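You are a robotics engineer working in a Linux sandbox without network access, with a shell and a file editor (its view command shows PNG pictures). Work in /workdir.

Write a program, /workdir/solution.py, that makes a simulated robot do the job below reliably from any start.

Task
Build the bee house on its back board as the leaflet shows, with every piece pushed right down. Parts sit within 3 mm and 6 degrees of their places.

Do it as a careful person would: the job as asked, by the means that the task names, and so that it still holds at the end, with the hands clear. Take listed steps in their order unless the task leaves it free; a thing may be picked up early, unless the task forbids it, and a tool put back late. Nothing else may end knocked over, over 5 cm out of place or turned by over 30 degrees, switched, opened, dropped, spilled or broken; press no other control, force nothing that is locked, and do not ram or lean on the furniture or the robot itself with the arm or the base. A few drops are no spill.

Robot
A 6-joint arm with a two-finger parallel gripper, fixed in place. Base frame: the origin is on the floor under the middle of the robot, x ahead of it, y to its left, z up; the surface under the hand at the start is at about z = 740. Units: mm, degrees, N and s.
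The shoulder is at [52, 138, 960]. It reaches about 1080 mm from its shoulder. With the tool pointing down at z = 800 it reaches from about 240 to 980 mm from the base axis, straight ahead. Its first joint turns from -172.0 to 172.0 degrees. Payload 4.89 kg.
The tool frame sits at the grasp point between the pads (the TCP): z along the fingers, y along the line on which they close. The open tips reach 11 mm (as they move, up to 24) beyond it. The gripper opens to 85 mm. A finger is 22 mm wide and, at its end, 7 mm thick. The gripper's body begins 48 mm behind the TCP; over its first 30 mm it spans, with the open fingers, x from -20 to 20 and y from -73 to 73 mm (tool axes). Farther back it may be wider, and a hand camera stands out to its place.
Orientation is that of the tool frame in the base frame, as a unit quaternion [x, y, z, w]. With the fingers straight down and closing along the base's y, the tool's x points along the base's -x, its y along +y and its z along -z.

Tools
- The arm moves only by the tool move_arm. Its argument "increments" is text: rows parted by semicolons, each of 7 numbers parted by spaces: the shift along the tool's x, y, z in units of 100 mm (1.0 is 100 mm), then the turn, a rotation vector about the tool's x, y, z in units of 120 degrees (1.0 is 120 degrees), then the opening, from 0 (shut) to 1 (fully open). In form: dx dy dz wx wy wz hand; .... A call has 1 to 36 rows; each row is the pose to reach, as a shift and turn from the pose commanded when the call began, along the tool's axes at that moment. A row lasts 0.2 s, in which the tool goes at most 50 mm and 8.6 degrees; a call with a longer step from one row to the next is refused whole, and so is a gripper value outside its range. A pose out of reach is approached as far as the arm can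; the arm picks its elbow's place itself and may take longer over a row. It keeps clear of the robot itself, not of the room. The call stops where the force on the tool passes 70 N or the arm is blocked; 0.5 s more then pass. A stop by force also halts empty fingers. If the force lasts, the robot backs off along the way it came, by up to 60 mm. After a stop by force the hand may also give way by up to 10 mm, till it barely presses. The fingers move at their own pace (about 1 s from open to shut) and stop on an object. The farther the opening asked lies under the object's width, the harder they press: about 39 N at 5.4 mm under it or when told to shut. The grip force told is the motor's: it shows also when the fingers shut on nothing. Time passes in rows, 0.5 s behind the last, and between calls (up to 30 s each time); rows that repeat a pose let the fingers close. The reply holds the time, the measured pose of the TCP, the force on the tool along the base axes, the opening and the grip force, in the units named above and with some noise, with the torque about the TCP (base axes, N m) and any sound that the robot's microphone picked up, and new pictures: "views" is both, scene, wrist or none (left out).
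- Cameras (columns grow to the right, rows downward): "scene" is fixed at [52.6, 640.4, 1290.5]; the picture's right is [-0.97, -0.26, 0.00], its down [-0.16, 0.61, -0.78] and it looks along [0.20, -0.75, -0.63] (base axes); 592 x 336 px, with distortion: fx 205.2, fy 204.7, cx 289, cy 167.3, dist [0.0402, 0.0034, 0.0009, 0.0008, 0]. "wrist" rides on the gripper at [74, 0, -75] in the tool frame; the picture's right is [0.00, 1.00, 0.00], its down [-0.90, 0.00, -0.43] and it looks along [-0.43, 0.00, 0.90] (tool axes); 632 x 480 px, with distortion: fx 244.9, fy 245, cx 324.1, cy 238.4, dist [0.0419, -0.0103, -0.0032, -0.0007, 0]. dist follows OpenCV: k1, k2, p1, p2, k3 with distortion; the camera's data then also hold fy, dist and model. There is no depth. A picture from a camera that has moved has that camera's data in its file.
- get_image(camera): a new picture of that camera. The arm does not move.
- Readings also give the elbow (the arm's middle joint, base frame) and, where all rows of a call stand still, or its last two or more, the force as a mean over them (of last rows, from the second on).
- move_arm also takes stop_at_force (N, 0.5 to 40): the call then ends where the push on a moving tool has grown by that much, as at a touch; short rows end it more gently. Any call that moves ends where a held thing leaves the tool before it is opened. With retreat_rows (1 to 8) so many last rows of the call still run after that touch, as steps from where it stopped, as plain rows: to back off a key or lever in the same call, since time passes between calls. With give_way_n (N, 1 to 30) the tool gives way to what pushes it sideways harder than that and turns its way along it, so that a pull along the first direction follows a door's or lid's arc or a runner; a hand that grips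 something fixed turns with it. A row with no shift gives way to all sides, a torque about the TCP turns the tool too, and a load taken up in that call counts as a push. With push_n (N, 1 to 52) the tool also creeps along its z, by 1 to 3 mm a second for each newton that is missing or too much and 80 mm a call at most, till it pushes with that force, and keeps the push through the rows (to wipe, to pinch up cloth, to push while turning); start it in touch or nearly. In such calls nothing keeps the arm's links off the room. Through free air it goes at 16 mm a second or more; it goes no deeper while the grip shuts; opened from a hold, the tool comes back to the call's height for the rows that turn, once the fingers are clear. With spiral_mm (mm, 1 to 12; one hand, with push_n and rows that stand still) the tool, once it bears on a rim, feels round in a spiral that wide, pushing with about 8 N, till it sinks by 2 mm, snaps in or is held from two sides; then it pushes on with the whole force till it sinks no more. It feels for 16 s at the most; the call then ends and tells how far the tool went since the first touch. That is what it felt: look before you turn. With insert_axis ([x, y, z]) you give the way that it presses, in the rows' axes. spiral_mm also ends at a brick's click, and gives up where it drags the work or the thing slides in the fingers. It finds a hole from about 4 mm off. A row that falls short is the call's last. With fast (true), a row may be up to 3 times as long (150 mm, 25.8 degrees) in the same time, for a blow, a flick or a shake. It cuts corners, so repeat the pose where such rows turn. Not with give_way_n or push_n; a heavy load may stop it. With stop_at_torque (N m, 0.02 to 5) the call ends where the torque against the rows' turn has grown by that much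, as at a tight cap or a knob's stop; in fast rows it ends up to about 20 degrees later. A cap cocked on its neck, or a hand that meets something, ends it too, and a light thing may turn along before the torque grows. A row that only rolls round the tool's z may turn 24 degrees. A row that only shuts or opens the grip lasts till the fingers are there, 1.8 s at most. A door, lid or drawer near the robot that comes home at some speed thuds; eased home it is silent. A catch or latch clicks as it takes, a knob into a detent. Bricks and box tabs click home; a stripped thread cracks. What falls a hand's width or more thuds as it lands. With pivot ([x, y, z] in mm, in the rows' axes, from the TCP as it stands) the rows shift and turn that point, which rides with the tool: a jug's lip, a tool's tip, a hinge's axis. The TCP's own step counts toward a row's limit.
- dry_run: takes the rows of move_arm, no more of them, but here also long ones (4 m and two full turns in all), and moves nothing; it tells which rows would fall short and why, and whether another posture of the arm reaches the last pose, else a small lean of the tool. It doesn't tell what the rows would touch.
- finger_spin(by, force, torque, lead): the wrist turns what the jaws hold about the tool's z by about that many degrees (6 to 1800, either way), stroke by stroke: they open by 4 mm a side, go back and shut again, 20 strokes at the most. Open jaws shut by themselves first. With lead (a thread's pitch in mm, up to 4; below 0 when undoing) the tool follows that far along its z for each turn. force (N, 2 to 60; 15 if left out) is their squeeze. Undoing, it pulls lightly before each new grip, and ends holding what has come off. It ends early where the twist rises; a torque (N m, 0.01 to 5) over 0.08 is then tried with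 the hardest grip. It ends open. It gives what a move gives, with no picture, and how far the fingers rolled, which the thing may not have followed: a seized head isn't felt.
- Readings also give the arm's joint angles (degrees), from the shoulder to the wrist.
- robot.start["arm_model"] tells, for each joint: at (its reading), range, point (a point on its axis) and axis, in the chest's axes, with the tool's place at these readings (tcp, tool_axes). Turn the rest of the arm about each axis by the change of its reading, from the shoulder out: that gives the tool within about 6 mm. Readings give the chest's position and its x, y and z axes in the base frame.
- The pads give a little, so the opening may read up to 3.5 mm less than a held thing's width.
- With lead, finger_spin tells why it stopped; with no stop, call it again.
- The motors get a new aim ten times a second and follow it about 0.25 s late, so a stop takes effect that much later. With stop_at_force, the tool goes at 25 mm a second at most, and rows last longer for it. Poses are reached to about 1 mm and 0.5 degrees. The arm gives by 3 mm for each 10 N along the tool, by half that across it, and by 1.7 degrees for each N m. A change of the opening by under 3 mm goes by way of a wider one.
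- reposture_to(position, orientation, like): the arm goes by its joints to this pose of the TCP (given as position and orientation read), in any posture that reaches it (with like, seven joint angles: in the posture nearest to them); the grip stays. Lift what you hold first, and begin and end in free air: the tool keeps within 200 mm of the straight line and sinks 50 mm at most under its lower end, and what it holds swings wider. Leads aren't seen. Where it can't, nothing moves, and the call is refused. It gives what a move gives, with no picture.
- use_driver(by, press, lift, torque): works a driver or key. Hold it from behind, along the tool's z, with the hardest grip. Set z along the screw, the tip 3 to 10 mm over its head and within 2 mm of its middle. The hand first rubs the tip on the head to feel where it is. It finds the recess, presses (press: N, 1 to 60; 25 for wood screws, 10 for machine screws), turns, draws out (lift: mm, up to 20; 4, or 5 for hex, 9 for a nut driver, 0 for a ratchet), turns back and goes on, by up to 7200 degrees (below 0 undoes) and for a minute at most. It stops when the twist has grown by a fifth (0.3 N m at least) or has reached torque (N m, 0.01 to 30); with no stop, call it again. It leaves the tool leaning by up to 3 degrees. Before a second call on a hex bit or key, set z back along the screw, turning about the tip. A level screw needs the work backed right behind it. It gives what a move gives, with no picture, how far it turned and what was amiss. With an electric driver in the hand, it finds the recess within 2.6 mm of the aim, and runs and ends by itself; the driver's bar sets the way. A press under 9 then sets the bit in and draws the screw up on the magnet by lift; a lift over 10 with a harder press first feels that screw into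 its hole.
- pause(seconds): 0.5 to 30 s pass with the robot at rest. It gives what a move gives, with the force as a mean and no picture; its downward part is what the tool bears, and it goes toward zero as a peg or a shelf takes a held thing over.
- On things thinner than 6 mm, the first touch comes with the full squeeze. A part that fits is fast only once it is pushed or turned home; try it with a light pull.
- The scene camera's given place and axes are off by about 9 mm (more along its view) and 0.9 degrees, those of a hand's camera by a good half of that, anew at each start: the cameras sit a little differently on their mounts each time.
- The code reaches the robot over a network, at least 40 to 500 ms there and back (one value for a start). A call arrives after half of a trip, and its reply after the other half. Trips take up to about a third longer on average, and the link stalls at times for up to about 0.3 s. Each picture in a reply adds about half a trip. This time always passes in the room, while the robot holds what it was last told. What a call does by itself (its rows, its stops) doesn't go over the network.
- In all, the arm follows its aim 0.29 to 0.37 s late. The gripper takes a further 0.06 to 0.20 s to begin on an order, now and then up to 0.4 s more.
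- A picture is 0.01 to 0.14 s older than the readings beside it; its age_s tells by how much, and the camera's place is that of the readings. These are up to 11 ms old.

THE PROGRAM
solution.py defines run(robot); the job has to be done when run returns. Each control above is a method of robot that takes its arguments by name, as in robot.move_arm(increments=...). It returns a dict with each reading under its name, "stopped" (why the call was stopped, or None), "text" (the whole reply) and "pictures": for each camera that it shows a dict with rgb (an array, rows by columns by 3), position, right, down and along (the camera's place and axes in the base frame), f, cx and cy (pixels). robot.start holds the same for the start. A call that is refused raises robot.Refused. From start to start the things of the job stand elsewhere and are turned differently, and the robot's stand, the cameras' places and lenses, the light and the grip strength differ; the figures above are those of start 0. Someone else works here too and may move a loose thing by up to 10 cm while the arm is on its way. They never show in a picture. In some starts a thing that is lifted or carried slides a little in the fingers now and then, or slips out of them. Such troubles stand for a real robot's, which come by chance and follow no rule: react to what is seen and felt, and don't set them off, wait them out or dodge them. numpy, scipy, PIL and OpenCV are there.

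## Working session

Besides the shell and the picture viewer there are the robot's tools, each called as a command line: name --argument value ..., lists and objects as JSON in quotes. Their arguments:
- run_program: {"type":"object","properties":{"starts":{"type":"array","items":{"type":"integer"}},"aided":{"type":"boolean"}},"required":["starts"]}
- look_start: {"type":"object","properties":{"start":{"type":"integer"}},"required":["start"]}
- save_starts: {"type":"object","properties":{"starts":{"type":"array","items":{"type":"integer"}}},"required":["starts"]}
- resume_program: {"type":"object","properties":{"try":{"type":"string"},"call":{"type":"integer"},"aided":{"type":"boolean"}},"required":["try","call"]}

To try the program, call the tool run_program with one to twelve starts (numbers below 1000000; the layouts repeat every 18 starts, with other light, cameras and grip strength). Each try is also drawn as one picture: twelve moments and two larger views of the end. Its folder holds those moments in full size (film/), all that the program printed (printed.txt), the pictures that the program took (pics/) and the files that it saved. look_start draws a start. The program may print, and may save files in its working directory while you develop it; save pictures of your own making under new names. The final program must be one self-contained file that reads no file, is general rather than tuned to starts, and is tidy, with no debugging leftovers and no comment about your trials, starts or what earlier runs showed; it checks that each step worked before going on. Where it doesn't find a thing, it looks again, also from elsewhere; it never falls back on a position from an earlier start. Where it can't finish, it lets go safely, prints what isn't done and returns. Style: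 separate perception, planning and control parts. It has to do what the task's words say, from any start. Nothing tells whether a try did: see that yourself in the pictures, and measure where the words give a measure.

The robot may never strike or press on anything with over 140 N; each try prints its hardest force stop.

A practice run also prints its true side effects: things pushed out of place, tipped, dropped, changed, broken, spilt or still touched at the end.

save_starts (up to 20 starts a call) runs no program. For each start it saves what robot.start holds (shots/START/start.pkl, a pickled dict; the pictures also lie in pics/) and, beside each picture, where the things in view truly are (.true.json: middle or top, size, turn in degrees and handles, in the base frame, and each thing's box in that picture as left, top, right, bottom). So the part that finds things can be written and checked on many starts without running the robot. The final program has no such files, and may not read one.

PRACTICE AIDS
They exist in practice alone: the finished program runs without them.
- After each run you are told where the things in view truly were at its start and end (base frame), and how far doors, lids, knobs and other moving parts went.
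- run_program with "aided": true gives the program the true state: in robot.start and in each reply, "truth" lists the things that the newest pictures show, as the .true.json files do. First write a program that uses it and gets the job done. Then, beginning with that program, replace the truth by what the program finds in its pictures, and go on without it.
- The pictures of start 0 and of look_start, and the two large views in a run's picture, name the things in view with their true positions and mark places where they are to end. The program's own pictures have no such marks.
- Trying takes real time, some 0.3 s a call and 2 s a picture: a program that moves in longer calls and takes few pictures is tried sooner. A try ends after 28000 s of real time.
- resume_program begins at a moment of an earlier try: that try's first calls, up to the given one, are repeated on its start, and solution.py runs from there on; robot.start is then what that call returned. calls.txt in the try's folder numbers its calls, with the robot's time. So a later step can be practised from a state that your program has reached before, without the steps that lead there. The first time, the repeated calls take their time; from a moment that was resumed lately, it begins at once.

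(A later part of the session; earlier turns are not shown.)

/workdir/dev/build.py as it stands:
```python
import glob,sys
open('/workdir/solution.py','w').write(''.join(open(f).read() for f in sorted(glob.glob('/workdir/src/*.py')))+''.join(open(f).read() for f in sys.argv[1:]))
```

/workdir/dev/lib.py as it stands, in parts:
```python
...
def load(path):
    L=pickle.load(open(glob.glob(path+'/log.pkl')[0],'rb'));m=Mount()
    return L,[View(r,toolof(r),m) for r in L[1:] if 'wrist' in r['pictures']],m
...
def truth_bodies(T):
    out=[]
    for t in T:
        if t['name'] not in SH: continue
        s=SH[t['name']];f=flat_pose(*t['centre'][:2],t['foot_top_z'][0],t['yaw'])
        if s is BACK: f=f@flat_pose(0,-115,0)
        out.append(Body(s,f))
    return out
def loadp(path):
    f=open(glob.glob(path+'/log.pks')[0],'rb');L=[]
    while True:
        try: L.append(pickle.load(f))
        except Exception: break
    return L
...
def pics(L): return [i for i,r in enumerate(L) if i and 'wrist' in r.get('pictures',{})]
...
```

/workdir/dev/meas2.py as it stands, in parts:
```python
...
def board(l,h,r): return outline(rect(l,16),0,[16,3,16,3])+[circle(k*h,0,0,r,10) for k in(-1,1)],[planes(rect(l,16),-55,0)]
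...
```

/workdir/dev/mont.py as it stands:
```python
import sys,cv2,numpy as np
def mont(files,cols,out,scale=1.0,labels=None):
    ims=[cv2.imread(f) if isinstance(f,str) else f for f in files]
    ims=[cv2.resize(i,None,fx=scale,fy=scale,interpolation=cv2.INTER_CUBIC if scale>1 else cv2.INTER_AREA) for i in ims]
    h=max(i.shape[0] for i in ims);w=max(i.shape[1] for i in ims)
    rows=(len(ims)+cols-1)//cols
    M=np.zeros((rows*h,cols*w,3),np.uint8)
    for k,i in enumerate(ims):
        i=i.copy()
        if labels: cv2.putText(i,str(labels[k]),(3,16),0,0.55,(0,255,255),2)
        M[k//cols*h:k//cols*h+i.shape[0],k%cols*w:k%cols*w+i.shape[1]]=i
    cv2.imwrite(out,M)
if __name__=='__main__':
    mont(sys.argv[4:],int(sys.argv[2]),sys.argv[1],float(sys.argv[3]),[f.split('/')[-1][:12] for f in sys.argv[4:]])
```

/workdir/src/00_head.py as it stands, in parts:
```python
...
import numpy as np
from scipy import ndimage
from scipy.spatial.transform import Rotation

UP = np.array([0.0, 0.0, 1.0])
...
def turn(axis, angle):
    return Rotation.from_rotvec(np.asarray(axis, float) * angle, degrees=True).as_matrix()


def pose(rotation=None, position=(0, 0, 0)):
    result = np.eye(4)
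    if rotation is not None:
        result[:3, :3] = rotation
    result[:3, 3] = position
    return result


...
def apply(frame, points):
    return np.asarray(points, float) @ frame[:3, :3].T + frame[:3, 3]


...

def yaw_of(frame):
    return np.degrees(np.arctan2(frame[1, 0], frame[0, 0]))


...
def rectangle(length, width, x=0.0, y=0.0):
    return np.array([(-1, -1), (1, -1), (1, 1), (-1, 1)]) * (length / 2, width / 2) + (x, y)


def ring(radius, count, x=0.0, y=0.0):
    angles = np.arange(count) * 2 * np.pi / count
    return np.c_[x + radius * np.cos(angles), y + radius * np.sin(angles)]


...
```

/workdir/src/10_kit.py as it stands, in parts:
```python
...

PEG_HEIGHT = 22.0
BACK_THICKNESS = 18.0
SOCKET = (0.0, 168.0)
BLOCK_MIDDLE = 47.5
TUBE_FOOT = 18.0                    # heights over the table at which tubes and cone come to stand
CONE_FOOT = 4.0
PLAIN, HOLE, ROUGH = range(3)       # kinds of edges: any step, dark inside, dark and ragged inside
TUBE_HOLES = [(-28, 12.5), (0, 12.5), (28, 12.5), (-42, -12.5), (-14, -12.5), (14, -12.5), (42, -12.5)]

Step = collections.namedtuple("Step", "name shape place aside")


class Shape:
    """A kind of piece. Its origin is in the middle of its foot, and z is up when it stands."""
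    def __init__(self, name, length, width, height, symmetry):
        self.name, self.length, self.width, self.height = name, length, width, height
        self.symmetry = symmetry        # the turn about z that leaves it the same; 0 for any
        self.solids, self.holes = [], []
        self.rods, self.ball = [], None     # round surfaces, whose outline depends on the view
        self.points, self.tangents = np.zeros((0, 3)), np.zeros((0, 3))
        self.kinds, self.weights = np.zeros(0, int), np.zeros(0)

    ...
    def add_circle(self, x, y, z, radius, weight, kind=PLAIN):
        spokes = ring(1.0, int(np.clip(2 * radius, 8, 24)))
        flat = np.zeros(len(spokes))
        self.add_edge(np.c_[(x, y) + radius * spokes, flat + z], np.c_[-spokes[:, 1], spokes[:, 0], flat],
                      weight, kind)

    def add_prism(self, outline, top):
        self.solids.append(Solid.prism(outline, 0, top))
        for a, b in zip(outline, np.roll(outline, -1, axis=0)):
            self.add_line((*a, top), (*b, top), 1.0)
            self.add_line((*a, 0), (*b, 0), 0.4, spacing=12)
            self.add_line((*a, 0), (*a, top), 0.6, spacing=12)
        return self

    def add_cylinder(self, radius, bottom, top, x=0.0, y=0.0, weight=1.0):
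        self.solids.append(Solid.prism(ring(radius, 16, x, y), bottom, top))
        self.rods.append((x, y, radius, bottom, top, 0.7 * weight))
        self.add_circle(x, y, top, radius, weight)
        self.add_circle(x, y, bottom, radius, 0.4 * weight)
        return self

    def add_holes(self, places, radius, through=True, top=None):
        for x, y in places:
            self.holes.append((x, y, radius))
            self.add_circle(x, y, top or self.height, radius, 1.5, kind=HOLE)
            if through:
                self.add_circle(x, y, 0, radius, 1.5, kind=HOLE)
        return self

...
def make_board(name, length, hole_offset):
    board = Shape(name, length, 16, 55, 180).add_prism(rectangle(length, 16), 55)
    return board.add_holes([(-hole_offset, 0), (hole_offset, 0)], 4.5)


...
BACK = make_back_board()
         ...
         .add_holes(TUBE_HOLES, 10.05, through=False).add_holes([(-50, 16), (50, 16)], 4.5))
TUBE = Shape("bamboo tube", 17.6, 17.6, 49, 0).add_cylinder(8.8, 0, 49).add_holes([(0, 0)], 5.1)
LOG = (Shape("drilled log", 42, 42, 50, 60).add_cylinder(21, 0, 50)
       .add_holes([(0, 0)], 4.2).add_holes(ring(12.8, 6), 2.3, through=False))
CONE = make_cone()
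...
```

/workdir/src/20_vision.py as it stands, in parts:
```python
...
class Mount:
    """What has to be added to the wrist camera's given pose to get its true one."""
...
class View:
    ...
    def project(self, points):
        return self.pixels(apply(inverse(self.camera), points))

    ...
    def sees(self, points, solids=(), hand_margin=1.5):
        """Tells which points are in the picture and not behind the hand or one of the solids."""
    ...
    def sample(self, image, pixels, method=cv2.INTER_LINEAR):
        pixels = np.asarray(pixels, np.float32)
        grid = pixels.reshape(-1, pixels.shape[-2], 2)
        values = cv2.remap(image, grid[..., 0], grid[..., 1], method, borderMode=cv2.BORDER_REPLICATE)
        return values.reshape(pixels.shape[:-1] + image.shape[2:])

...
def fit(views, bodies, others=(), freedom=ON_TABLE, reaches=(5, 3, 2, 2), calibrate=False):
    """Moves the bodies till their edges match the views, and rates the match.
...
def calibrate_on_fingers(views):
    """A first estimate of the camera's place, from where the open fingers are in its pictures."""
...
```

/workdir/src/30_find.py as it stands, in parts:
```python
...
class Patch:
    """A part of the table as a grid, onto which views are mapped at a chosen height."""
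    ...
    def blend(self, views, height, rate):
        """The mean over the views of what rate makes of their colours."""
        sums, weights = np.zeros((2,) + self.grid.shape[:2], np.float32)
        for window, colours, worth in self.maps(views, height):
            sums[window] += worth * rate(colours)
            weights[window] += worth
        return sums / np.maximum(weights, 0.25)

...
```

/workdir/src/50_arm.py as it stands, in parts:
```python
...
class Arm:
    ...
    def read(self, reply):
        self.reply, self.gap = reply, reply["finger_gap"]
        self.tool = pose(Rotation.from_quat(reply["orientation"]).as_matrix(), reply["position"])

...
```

```bash
cd /workdir && cat runs/008_start2[13]/trace.txt | grep -v '#' | sed -E 's/.* g=[-0-9.]+ //' | sed -E 's/-?[0-9.]+/N/g' | sort | uniq -c | sort -rn | cut -c1-420; sed -n '/===== left side/,/===== right side/p' runs/008_start21/trace.txt | grep -v '#' | cut -c1-140 | tail -19; sed -n '/===== nesting/,/===== bamboo tube 1/p' runs/008_start21/trace.txt | grep -v '#' | cut -c1-140 | tail -12;  sed -n '/===== pine/,/===== shelf/p' runs/008_start23/trace.txt | grep -v '#' | cut -c1-140 | tail -20
```

```text
   1034  
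     33 stopped in row N: the force on the tool changed by as much as was asked; the commanded pose now lies on the row's line, as far along as the tool got stopped in row N: the force on the tool changed by as much as was asked; the commanded pose now lies on the row's line, as far along as the tool got
      3 stopped in row N: it sank and bears again, or is held from two sides; the commanded pose is now the measured one the tool went since the first touch: [N, N, N] | stopped in row N: it sank and bears again, or is held from two sides; the commanded pose is now the measured one
      3  the tool went since the first touch: [N, N, N]
      2 stopped in row N: the held thing left the tool; the commanded pose is now the measured one stopped in row N: the held thing left the tool; the commanded pose is now the measured one
401 t=686.7 move n=7 {} p=[553.5, 354.9, 871.3] F=[0.9, 0.3, -0.9] gap=15.7 g=23.8  
402 t=687.7 move n=1 {} p=[553.8, 354.8, 871.0] F=[-0.4, 0.5, -0.9] gap=15.7 g=24.2  
403 t=688.8 move n=1 {} p=[555.1, 358.1, 875.8] F=[-0.3, -0.4, -0.2] gap=15.7 g=24.2  
404 t=691.1 move n=5 {'stop_at_force': 6} p=[554.6, 358.0, 839.6] F=[1.0, -0.5, -1.1] gap=15.7 g=24.0  
405 t=692.1 move n=1 {'stop_at_force': 6} p=[552.7, 356.1, 838.1] F=[2.1, 0.9, 0.3] gap=15.7 g=23.4  
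406 t=693.1 move n=1 {'stop_at_force': 6} p=[552.9, 355.2, 838.7] F=[0.4, 0.4, 0.2] gap=15.7 g=23.6  
407 t=694.1 move n=1 {'stop_at_force': 6} p=[552.5, 356.0, 838.1] F=[0.2, -0.3, -0.9] gap=15.7 g=23.7  
408 t=695.1 move n=1 {'stop_at_force': 6} p=[554.0, 356.5, 838.8] F=[0.9, -0.2, -0.4] gap=15.7 g=24.0  
409 t=696.1 move n=1 {} p=[553.9, 356.5, 838.6] F=[0.0, 0.8, -0.3] gap=15.7 g=23.5  
410 t=697.5 move n=10 {'stop_at_force': 6} p=[553.9, 356.4, 835.7] F=[-0.4, -1.7, -0.2] gap=15.7 g=23.9 stopped in row 3: the force on the t
411 t=702.4 move n=3 {'push_n': 20, 'spiral_mm': 4} p=[554.9, 354.9, 810.5] F=[-0.4, 0.8, 1.2] gap=15.7 g=23.9 stopped in row 3: it sank and
412 t=704.2 move n=5 {'push_n': 10} p=[555.0, 354.9, 810.5] F=[-3.5, -1.8, 8.4] gap=15.7 g=23.5  
413 t=706.0 move n=5 {'push_n': 20} p=[555.2, 355.1, 810.0] F=[-4.5, -2.5, 21.2] gap=15.7 g=23.6  
414 t=707.8 move n=5 {'push_n': 35} p=[555.4, 355.2, 810.0] F=[-7.2, -3.1, 33.5] gap=15.7 g=24.1  
415 t=708.8 move n=1 {} p=[555.5, 355.2, 810.0] F=[-6.6, -3.4, 33.1] gap=15.7 g=24.2  
416 t=711.1 move n=1 {} p=[555.6, 355.2, 810.1] F=[0.1, 0.3, -0.3] gap=26.5 g=0.0  
417 t=713.1 move n=6 {} p=[555.4, 354.3, 835.5] F=[0.2, -0.3, -1.3] gap=26.5 g=0.1  
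418 t=715.2 move n=3 {} p=[555.3, 354.4, 870.4] F=[0.3, -1.0, -0.2] gap=84.7 g=0.0  
419 t=716.3 move n=1 {} p=[555.2, 354.3, 870.3] F=[0.2, -0.7, 0.0] gap=84.7 g=0.1  
60 t=134.4 move n=1 {'stop_at_force': 6} p=[532.7, 284.5, 809.1] F=[0.7, -0.1, -0.1] gap=58.0 g=24.4  
61 t=135.4 move n=1 {'stop_at_force': 6} p=[532.7, 284.5, 809.9] F=[0.4, 0.1, 0.1] gap=58.0 g=24.1  
62 t=136.4 move n=1 {} p=[532.7, 284.5, 809.8] F=[0.0, 0.2, -0.8] gap=58.0 g=23.5  
63 t=139.4 move n=10 {'stop_at_force': 6} p=[532.8, 285.1, 783.9] F=[0.3, 0.5, 0.4] gap=58.0 g=23.2 stopped in row 10: the force on the tool
64 t=141.2 move n=5 {'push_n': 10} p=[532.8, 285.1, 783.9] F=[-1.4, -1.5, 10.8] gap=58.0 g=23.8  
65 t=143.0 move n=5 {'push_n': 20} p=[532.8, 285.1, 781.6] F=[-3.6, -2.3, 19.0] gap=58.0 g=23.7  
66 t=144.8 move n=5 {'push_n': 35} p=[532.7, 285.4, 777.1] F=[-5.4, -2.1, 29.0] gap=58.0 g=23.5  
67 t=145.8 move n=1 {} p=[532.7, 285.4, 777.1] F=[-5.6, -3.1, 30.2] gap=58.0 g=23.8  
68 t=148.7 move n=1 {} p=[532.7, 285.4, 777.2] F=[-0.9, 0.9, 0.2] gap=68.6 g=0.2  
69 t=151.5 move n=10 {} p=[532.4, 284.9, 838.0] F=[0.2, -0.2, 0.6] gap=68.6 g=0.1  
70 t=152.9 move n=3 {} p=[532.3, 285.1, 873.0] F=[-0.3, 0.4, 0.0] gap=85.3 g=0.0  
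71 t=153.9 move n=1 {} p=[532.4, 285.1, 873.1] F=[1.0, -0.2, -0.4] gap=85.3 g=0.1  
317 t=559.3 move n=6 {} p=[698.4, -104.0, 873.7] F=[-0.5, 0.0, -0.6] gap=36.2 g=37.6  
318 t=560.4 move n=1 {} p=[698.5, -104.0, 873.6] F=[0.4, -0.2, 0.4] gap=36.2 g=37.9  
319 t=564.5 move n=16 {} p=[674.0, 320.4, 875.2] F=[0.4, 0.5, -0.4] gap=34.0 g=38.5  
320 t=565.5 move n=1 {} p=[674.0, 320.3, 875.2] F=[0.0, 0.6, 0.3] gap=34.0 g=38.1  
321 t=567.3 move n=4 {} p=[676.8, 321.8, 847.1] F=[-0.1, 1.0, -1.4] gap=34.0 g=38.4  
322 t=569.9 move n=6 {'stop_at_force': 6} p=[675.1, 319.9, 803.4] F=[-0.1, 0.6, -0.2] gap=34.0 g=38.3  
323 t=570.9 move n=1 {'stop_at_force': 6} p=[675.1, 319.8, 803.3] F=[-0.4, 0.3, 0.2] gap=34.0 g=38.5  
324 t=572.0 move n=1 {'stop_at_force': 6} p=[675.5, 321.4, 802.2] F=[0.2, 0.5, 0.1] gap=34.0 g=38.4  
325 t=573.0 move n=1 {'stop_at_force': 6} p=[675.9, 320.7, 802.1] F=[-0.3, 0.3, 0.1] gap=34.0 g=38.5  
326 t=574.0 move n=1 {'stop_at_force': 6} p=[675.1, 320.2, 802.9] F=[0.6, 0.3, -0.6] gap=34.0 g=38.4  
327 t=575.0 move n=1 {} p=[675.2, 320.2, 802.8] F=[-0.5, -0.4, -0.6] gap=34.0 g=38.7  
328 t=577.1 move n=7 {'stop_at_force': 6} p=[675.2, 320.0, 791.5] F=[0.7, 0.6, 0.4] gap=34.0 g=38.1 stopped in row 7: the force on the tool 
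329 t=579.0 move n=5 {'push_n': 10} p=[675.5, 320.2, 791.3] F=[-1.8, -1.1, 8.5] gap=34.0 g=38.8  
330 t=580.8 move n=5 {'push_n': 20} p=[676.2, 320.9, 790.4] F=[-1.8, 0.4, 20.0] gap=34.0 g=38.7  
331 t=582.6 move n=5 {'push_n': 35} p=[677.1, 321.5, 783.7] F=[-1.4, -1.0, 27.9] gap=34.0 g=38.1  
332 t=583.6 move n=1 {} p=[677.1, 321.4, 783.6] F=[-1.4, 0.6, 27.0] gap=34.0 g=38.1  
333 t=586.2 move n=1 {} p=[677.1, 321.4, 783.8] F=[-0.4, 0.0, 0.4] gap=44.7 g=0.0  
334 t=588.8 move n=9 {} p=[675.0, 320.4, 836.6] F=[0.3, 0.1, 0.6] gap=44.7 g=0.0  
335 t=590.3 move n=3 {} p=[675.8, 320.6, 871.4] F=[0.0, 0.1, -0.7] gap=85.0 g=0.0  
336 t=591.3 move n=1 {} p=[676.0, 320.6, 871.5] F=[0.1, -0.2, 0.5] gap=85.0 g=0.0  
```

```bash
cd /workdir && sed -n '/===== shelf/,/===== floor/p' runs/008_start21/trace.txt | cut -c1-130 | tail -22; python3 - <<'E'
exec(open('/workdir/dev/lib.py').read())
L=loadp('runs/008_start21');m=Mount()
P=[i for i in pics(L) if 335<i<365];print(P)
mont([L[i]['pictures']['wrist']['rgb'][100:480,100:540,::-1] for i in P[-5:-1]],4,'dev/a.png',1.1,P[-5:-1])
E
```

```text
345 t=599.6 move n=5 {'stop_at_force': 6} p=[576.0, 284.2, 848.2] F=[0.2, -0.4, -1.5] gap=16.1 g=24.0  
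346 t=600.6 move n=1 {'stop_at_force': 6} p=[574.6, 285.0, 847.9] F=[0.6, -0.2, -0.3] gap=16.1 g=24.1  
347 t=601.6 move n=1 {'stop_at_force': 6} p=[575.6, 285.1, 847.8] F=[0.1, 0.8, -0.9] gap=16.1 g=23.5  
348 t=602.6 move n=1 {'stop_at_force': 6} p=[576.1, 284.2, 846.7] F=[0.8, -0.6, 0.1] gap=16.1 g=23.5  
349 t=603.6 move n=1 {'stop_at_force': 6} p=[574.9, 285.1, 848.1] F=[0.2, -0.8, -1.3] gap=16.1 g=23.7  
   # over [-0.62  0.43 25.6 ]
350 t=604.6 move n=1 {} p=[574.9, 285.1, 848.1] F=[-0.5, 1.1, -0.3] gap=16.1 g=24.0  
351 t=607.0 move n=10 {'stop_at_force': 6} p=[575.3, 284.4, 831.1] F=[1.0, -0.4, 0.1] gap=16.1 g=23.6 stopped in row 8: the force 
   # down1 [-0.22 -0.27  8.6 ]
352 t=608.8 move n=5 {'push_n': 10} p=[575.6, 284.5, 830.9] F=[-1.3, -1.3, 8.5] gap=16.1 g=23.8  
   # push 10 [ 0.08 -0.17  8.4 ]
353 t=610.6 move n=5 {'push_n': 20} p=[576.2, 284.6, 830.7] F=[-4.0, -1.4, 20.9] gap=16.1 g=24.1  
   # push 20 [ 0.68 -0.07  8.2 ]
354 t=612.4 move n=5 {'push_n': 35} p=[576.5, 284.6, 830.5] F=[-2.5, -1.4, 34.4] gap=16.1 g=24.0  
   # push 35 [ 0.98 -0.07  8.  ]
355 t=613.4 move n=1 {} p=[576.5, 284.6, 830.5] F=[-3.3, -0.6, 34.9] gap=16.1 g=23.9  
356 t=615.7 move n=1 {} p=[576.7, 284.6, 830.7] F=[0.2, 0.8, -0.3] gap=22.4 g=0.1  
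357 t=617.1 move n=3 {} p=[575.1, 284.4, 836.0] F=[-0.7, 0.1, 0.2] gap=22.4 g=0.0  
358 t=619.2 move n=3 {} p=[574.9, 284.9, 870.7] F=[0.5, -0.2, 0.3] gap=85.0 g=0.0  
359 t=620.2 move n=1 {} p=[574.9, 284.9, 870.6] F=[-0.6, -0.5, 0.9] gap=85.0 g=0.0  
   # placed [ 0.41 -0.87 -0.38] [-0.63  0.07 -0.22] 0.9334319526627219
   # ===== floor
[341, 343, 350, 355, 359, 361, 363]
```

View /workdir/dev/a.png

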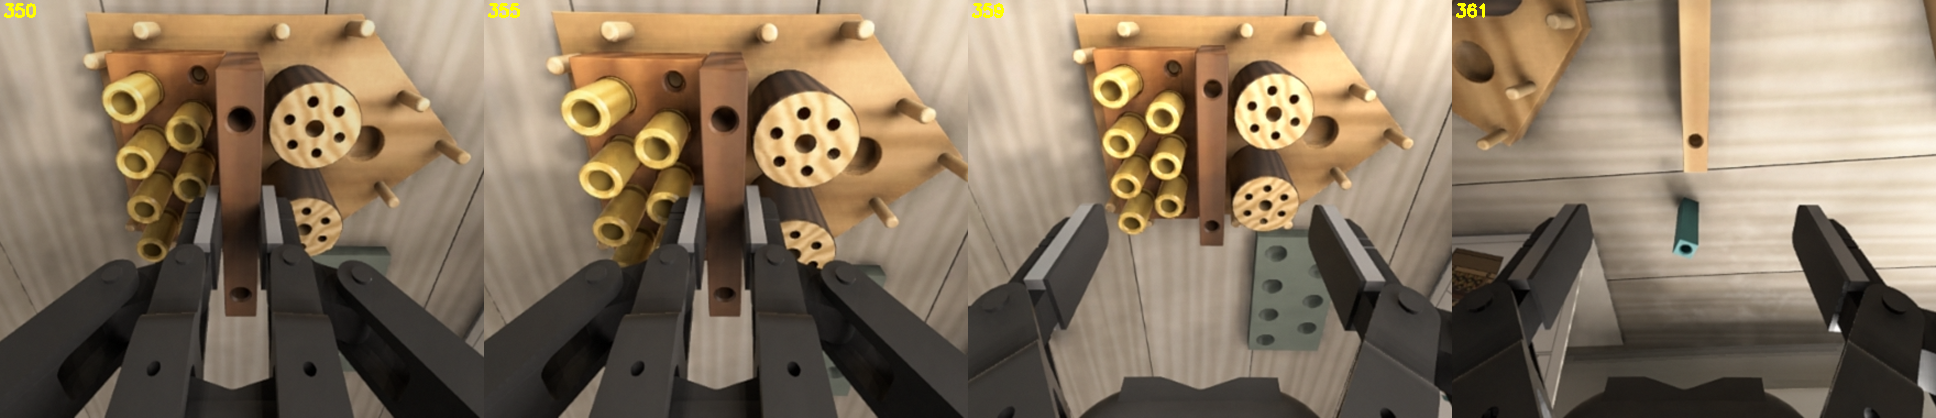

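```bash
cd /workdir
python3 - <<'E'
s=open('src/00_head.py').read()
s=s.replace("    return Rotation.from_rotvec(np.asarray(axis, float) * angle, degrees=True).as_matrix()","    return cv2.Rodrigues(np.radians(np.asarray(axis, float) * angle))[0]")
s=s.replace("from scipy import ndimage\n","from scipy import fft, ndimage\n")
s=s.replace('''def yaw_of(frame):''','''def about(pivot, rotation):
    """The motion that turns about a point."""
    return pose(rotation, pivot - rotation @ pivot)


def yaw_of(frame):''')
open('src/00_head.py','w').write(s)

s=open('src/10_kit.py').read()
s=s.replace("TUBE_FOOT = 18.0                    # heights over the table at which tubes and cone come to stand\nCONE_FOOT = 4.0\n","HOLE_FLOOR = 6.0                    # the floor of the block's big holes, over its foot\nSOCKET_FLOOR = 10.0\n")
s=s.replace("PEG_HEIGHT = 22.0\nBACK_THICKNESS = 18.0\n","BACK_THICKNESS = 18.0\nPEG_HEIGHT = 22.0\nHOUSE_HEIGHT = 73.0\n").replace("BLOCK_MIDDLE = 47.5\n","")
s=s.replace('''Step = collections.namedtuple("Step", "name shape place aside")


''','')
s=s.replace('''        self.solids, self.holes = [], []
''','''        self.reversible = False         # whether it is the same upside down
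        self.solids, self.holes = [], []
''')
s=s.replace('''    def add_cylinder(self, radius, bottom, top, x=0.0, y=0.0, weight=1.0):''','''    def add_cylinder(self, radius, bottom, top, x=0.0, y=0.0, weight=1.0, chamfer=0.0):''')
s=s.replace('''        self.add_circle(x, y, top, radius, weight)
        self.add_circle(x, y, bottom, radius, 0.4 * weight)''','''        self.add_circle(x, y, top, radius - chamfer, weight)
        self.add_circle(x, y, bottom, radius - 0.3, 0.4 * weight)''')
s=s.replace('''TUBE = Shape("bamboo tube", 17.6, 17.6, 49, 0).add_cylinder(8.8, 0, 49).add_holes([(0, 0)], 5.1)
LOG = (Shape("drilled log", 42, 42, 50, 60).add_cylinder(21, 0, 50)
       .add_holes([(0, 0)], 4.2).add_holes(ring(12.8, 6), 2.3, through=False))''','''TUBE = Shape("bamboo tube", 17.6, 17.6, 48.8, 0).add_cylinder(8.85, 0, 48.8).add_holes([(0, 0)], 5.1)
LOG = (Shape("drilled log", 43, 43, 50, 60).add_cylinder(21.7, 0, 50, chamfer=0.65)
       .add_holes([(0, 0)], 4.2).add_holes(ring(12.8, 6), 2.5, through=False))''')
s=s.replace('''    board = Shape(name, length, 16, 55, 180).add_prism(rectangle(length, 16), 55)
    return board.add_holes([(-hole_offset, 0), (hole_offset, 0)], 4.5)''','''    board = Shape(name, length, 16, 55, 180).add_prism(rectangle(length - 0.2, 15.85), 54.9)
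    return board.add_holes([(-hole_offset, 0), (hole_offset, 0)], 4.42, top=54.9)''')
open('src/10_kit.py','w').write(s)
E
cat > dev/t6.py <<'E'
exec(open('dev/lib.py').read())
ims=[]
for s in (21,23):
    L,V,m=load(f'runs/005_start{s}');calibrate_on_fingers(V[:14]);B=truth_bodies(L[0]['truth']);fit(V,B,reaches=(6,4,3,2,2),calibrate=True)
    b=[x for x in B if x.shape is BACK][0].middle
    P=Patch(b[:2]+(-50,-350),b[:2]+(150,-50),0.6)
    im=np.dstack([P.blend(V,750,lambda c:c[...,k]) for k in (2,1,0)]).astype(np.uint8)
    ims.append(np.ascontiguousarray(im.transpose(1,0,2)[::-1,::-1]))
    ims.append(V[14].rgb[:,:,::-1])
    print(b)
mont(ims,2,'dev/a.png',1.0)
E
python3 dev/t6.py
```

```text
[599.98 285.53 749.66]
[620.29 316.92 749.38]
```

View /workdir/dev/a.png

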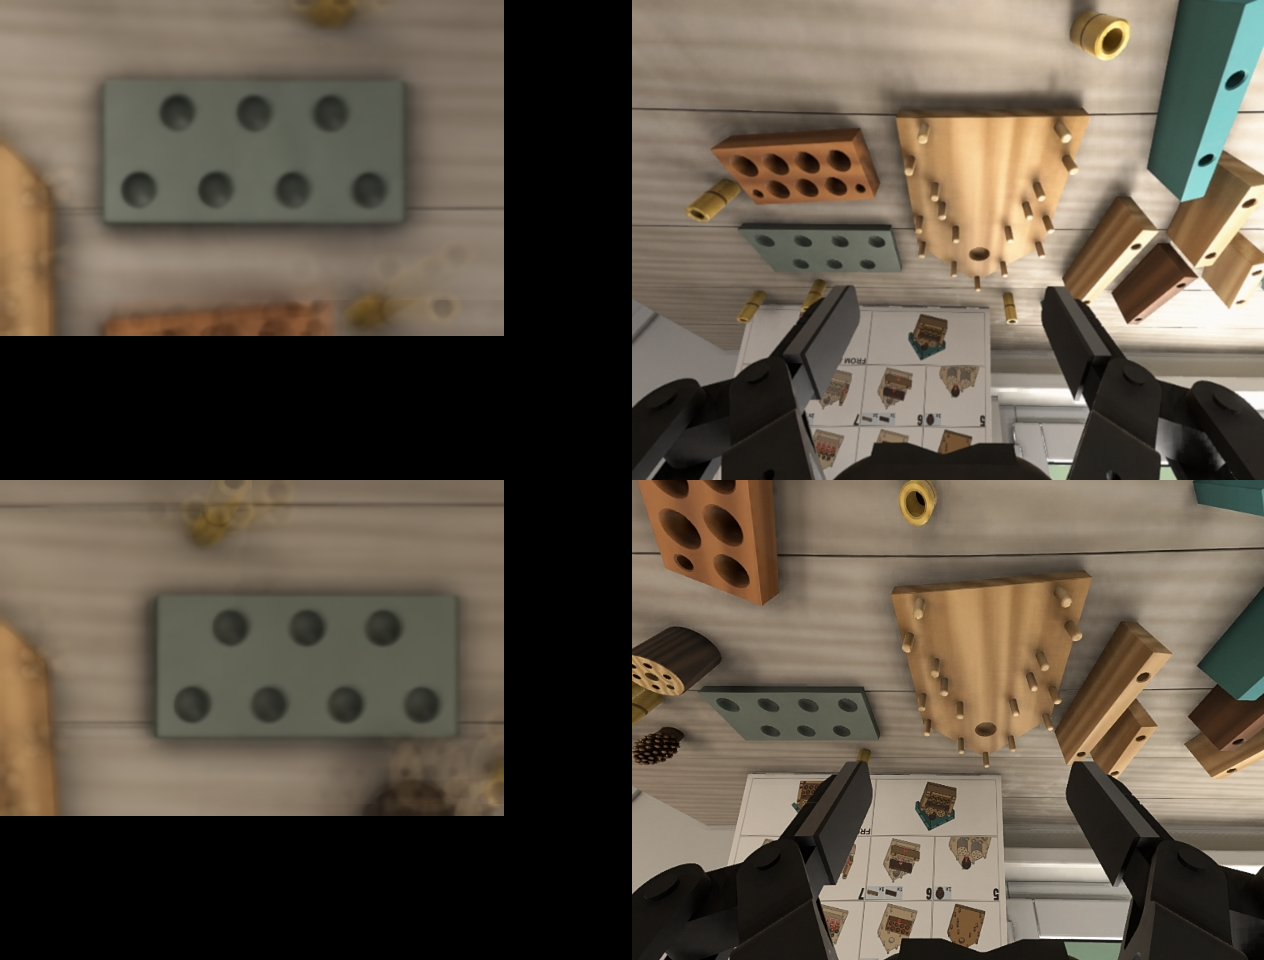

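```bash
cd /workdir && cat > dev/t6.py <<'E'
exec(open('dev/lib.py').read())
L,V,m=load('runs/005_start23');calibrate_on_fingers(V[:14]);B=truth_bodies(L[0]['truth']);fit(V,B,reaches=(6,4,3,2,2),calibrate=True)
ims=[]
for lean in (26,30):
  F=pose(turn((0,1,0),lean)@turn(UP,-90),(802,150,740))
  u,h=np.meshgrid(np.arange(-250,250,.8),np.arange(340,-20,-.8))
  P=apply(F,np.dstack([u,0*u,h]))
  acc=np.zeros(P.shape);w=np.zeros(P.shape[:2])
  for v in V:
    seen=v.sees(P[::5,::5].reshape(-1,3),hand_margin=5).reshape(P[::5,::5].shape[:2]).astype(np.float32)
    seen=cv2.resize(seen,P.shape[1::-1])*(np.linalg.norm(P-v.eye,axis=2)<600)/np.linalg.norm(P-v.eye,axis=2)**2
    acc+=seen[...,None]*v.sample(v.smooth,v.project(P));w+=seen
  ims.append((acc/(w[...,None]+1e-12))[:,:,::-1].astype(np.uint8).copy())
mont(ims,2,'dev/a.png',1.4)
E
python3 dev/t6.py
```

```text
(no output)
```

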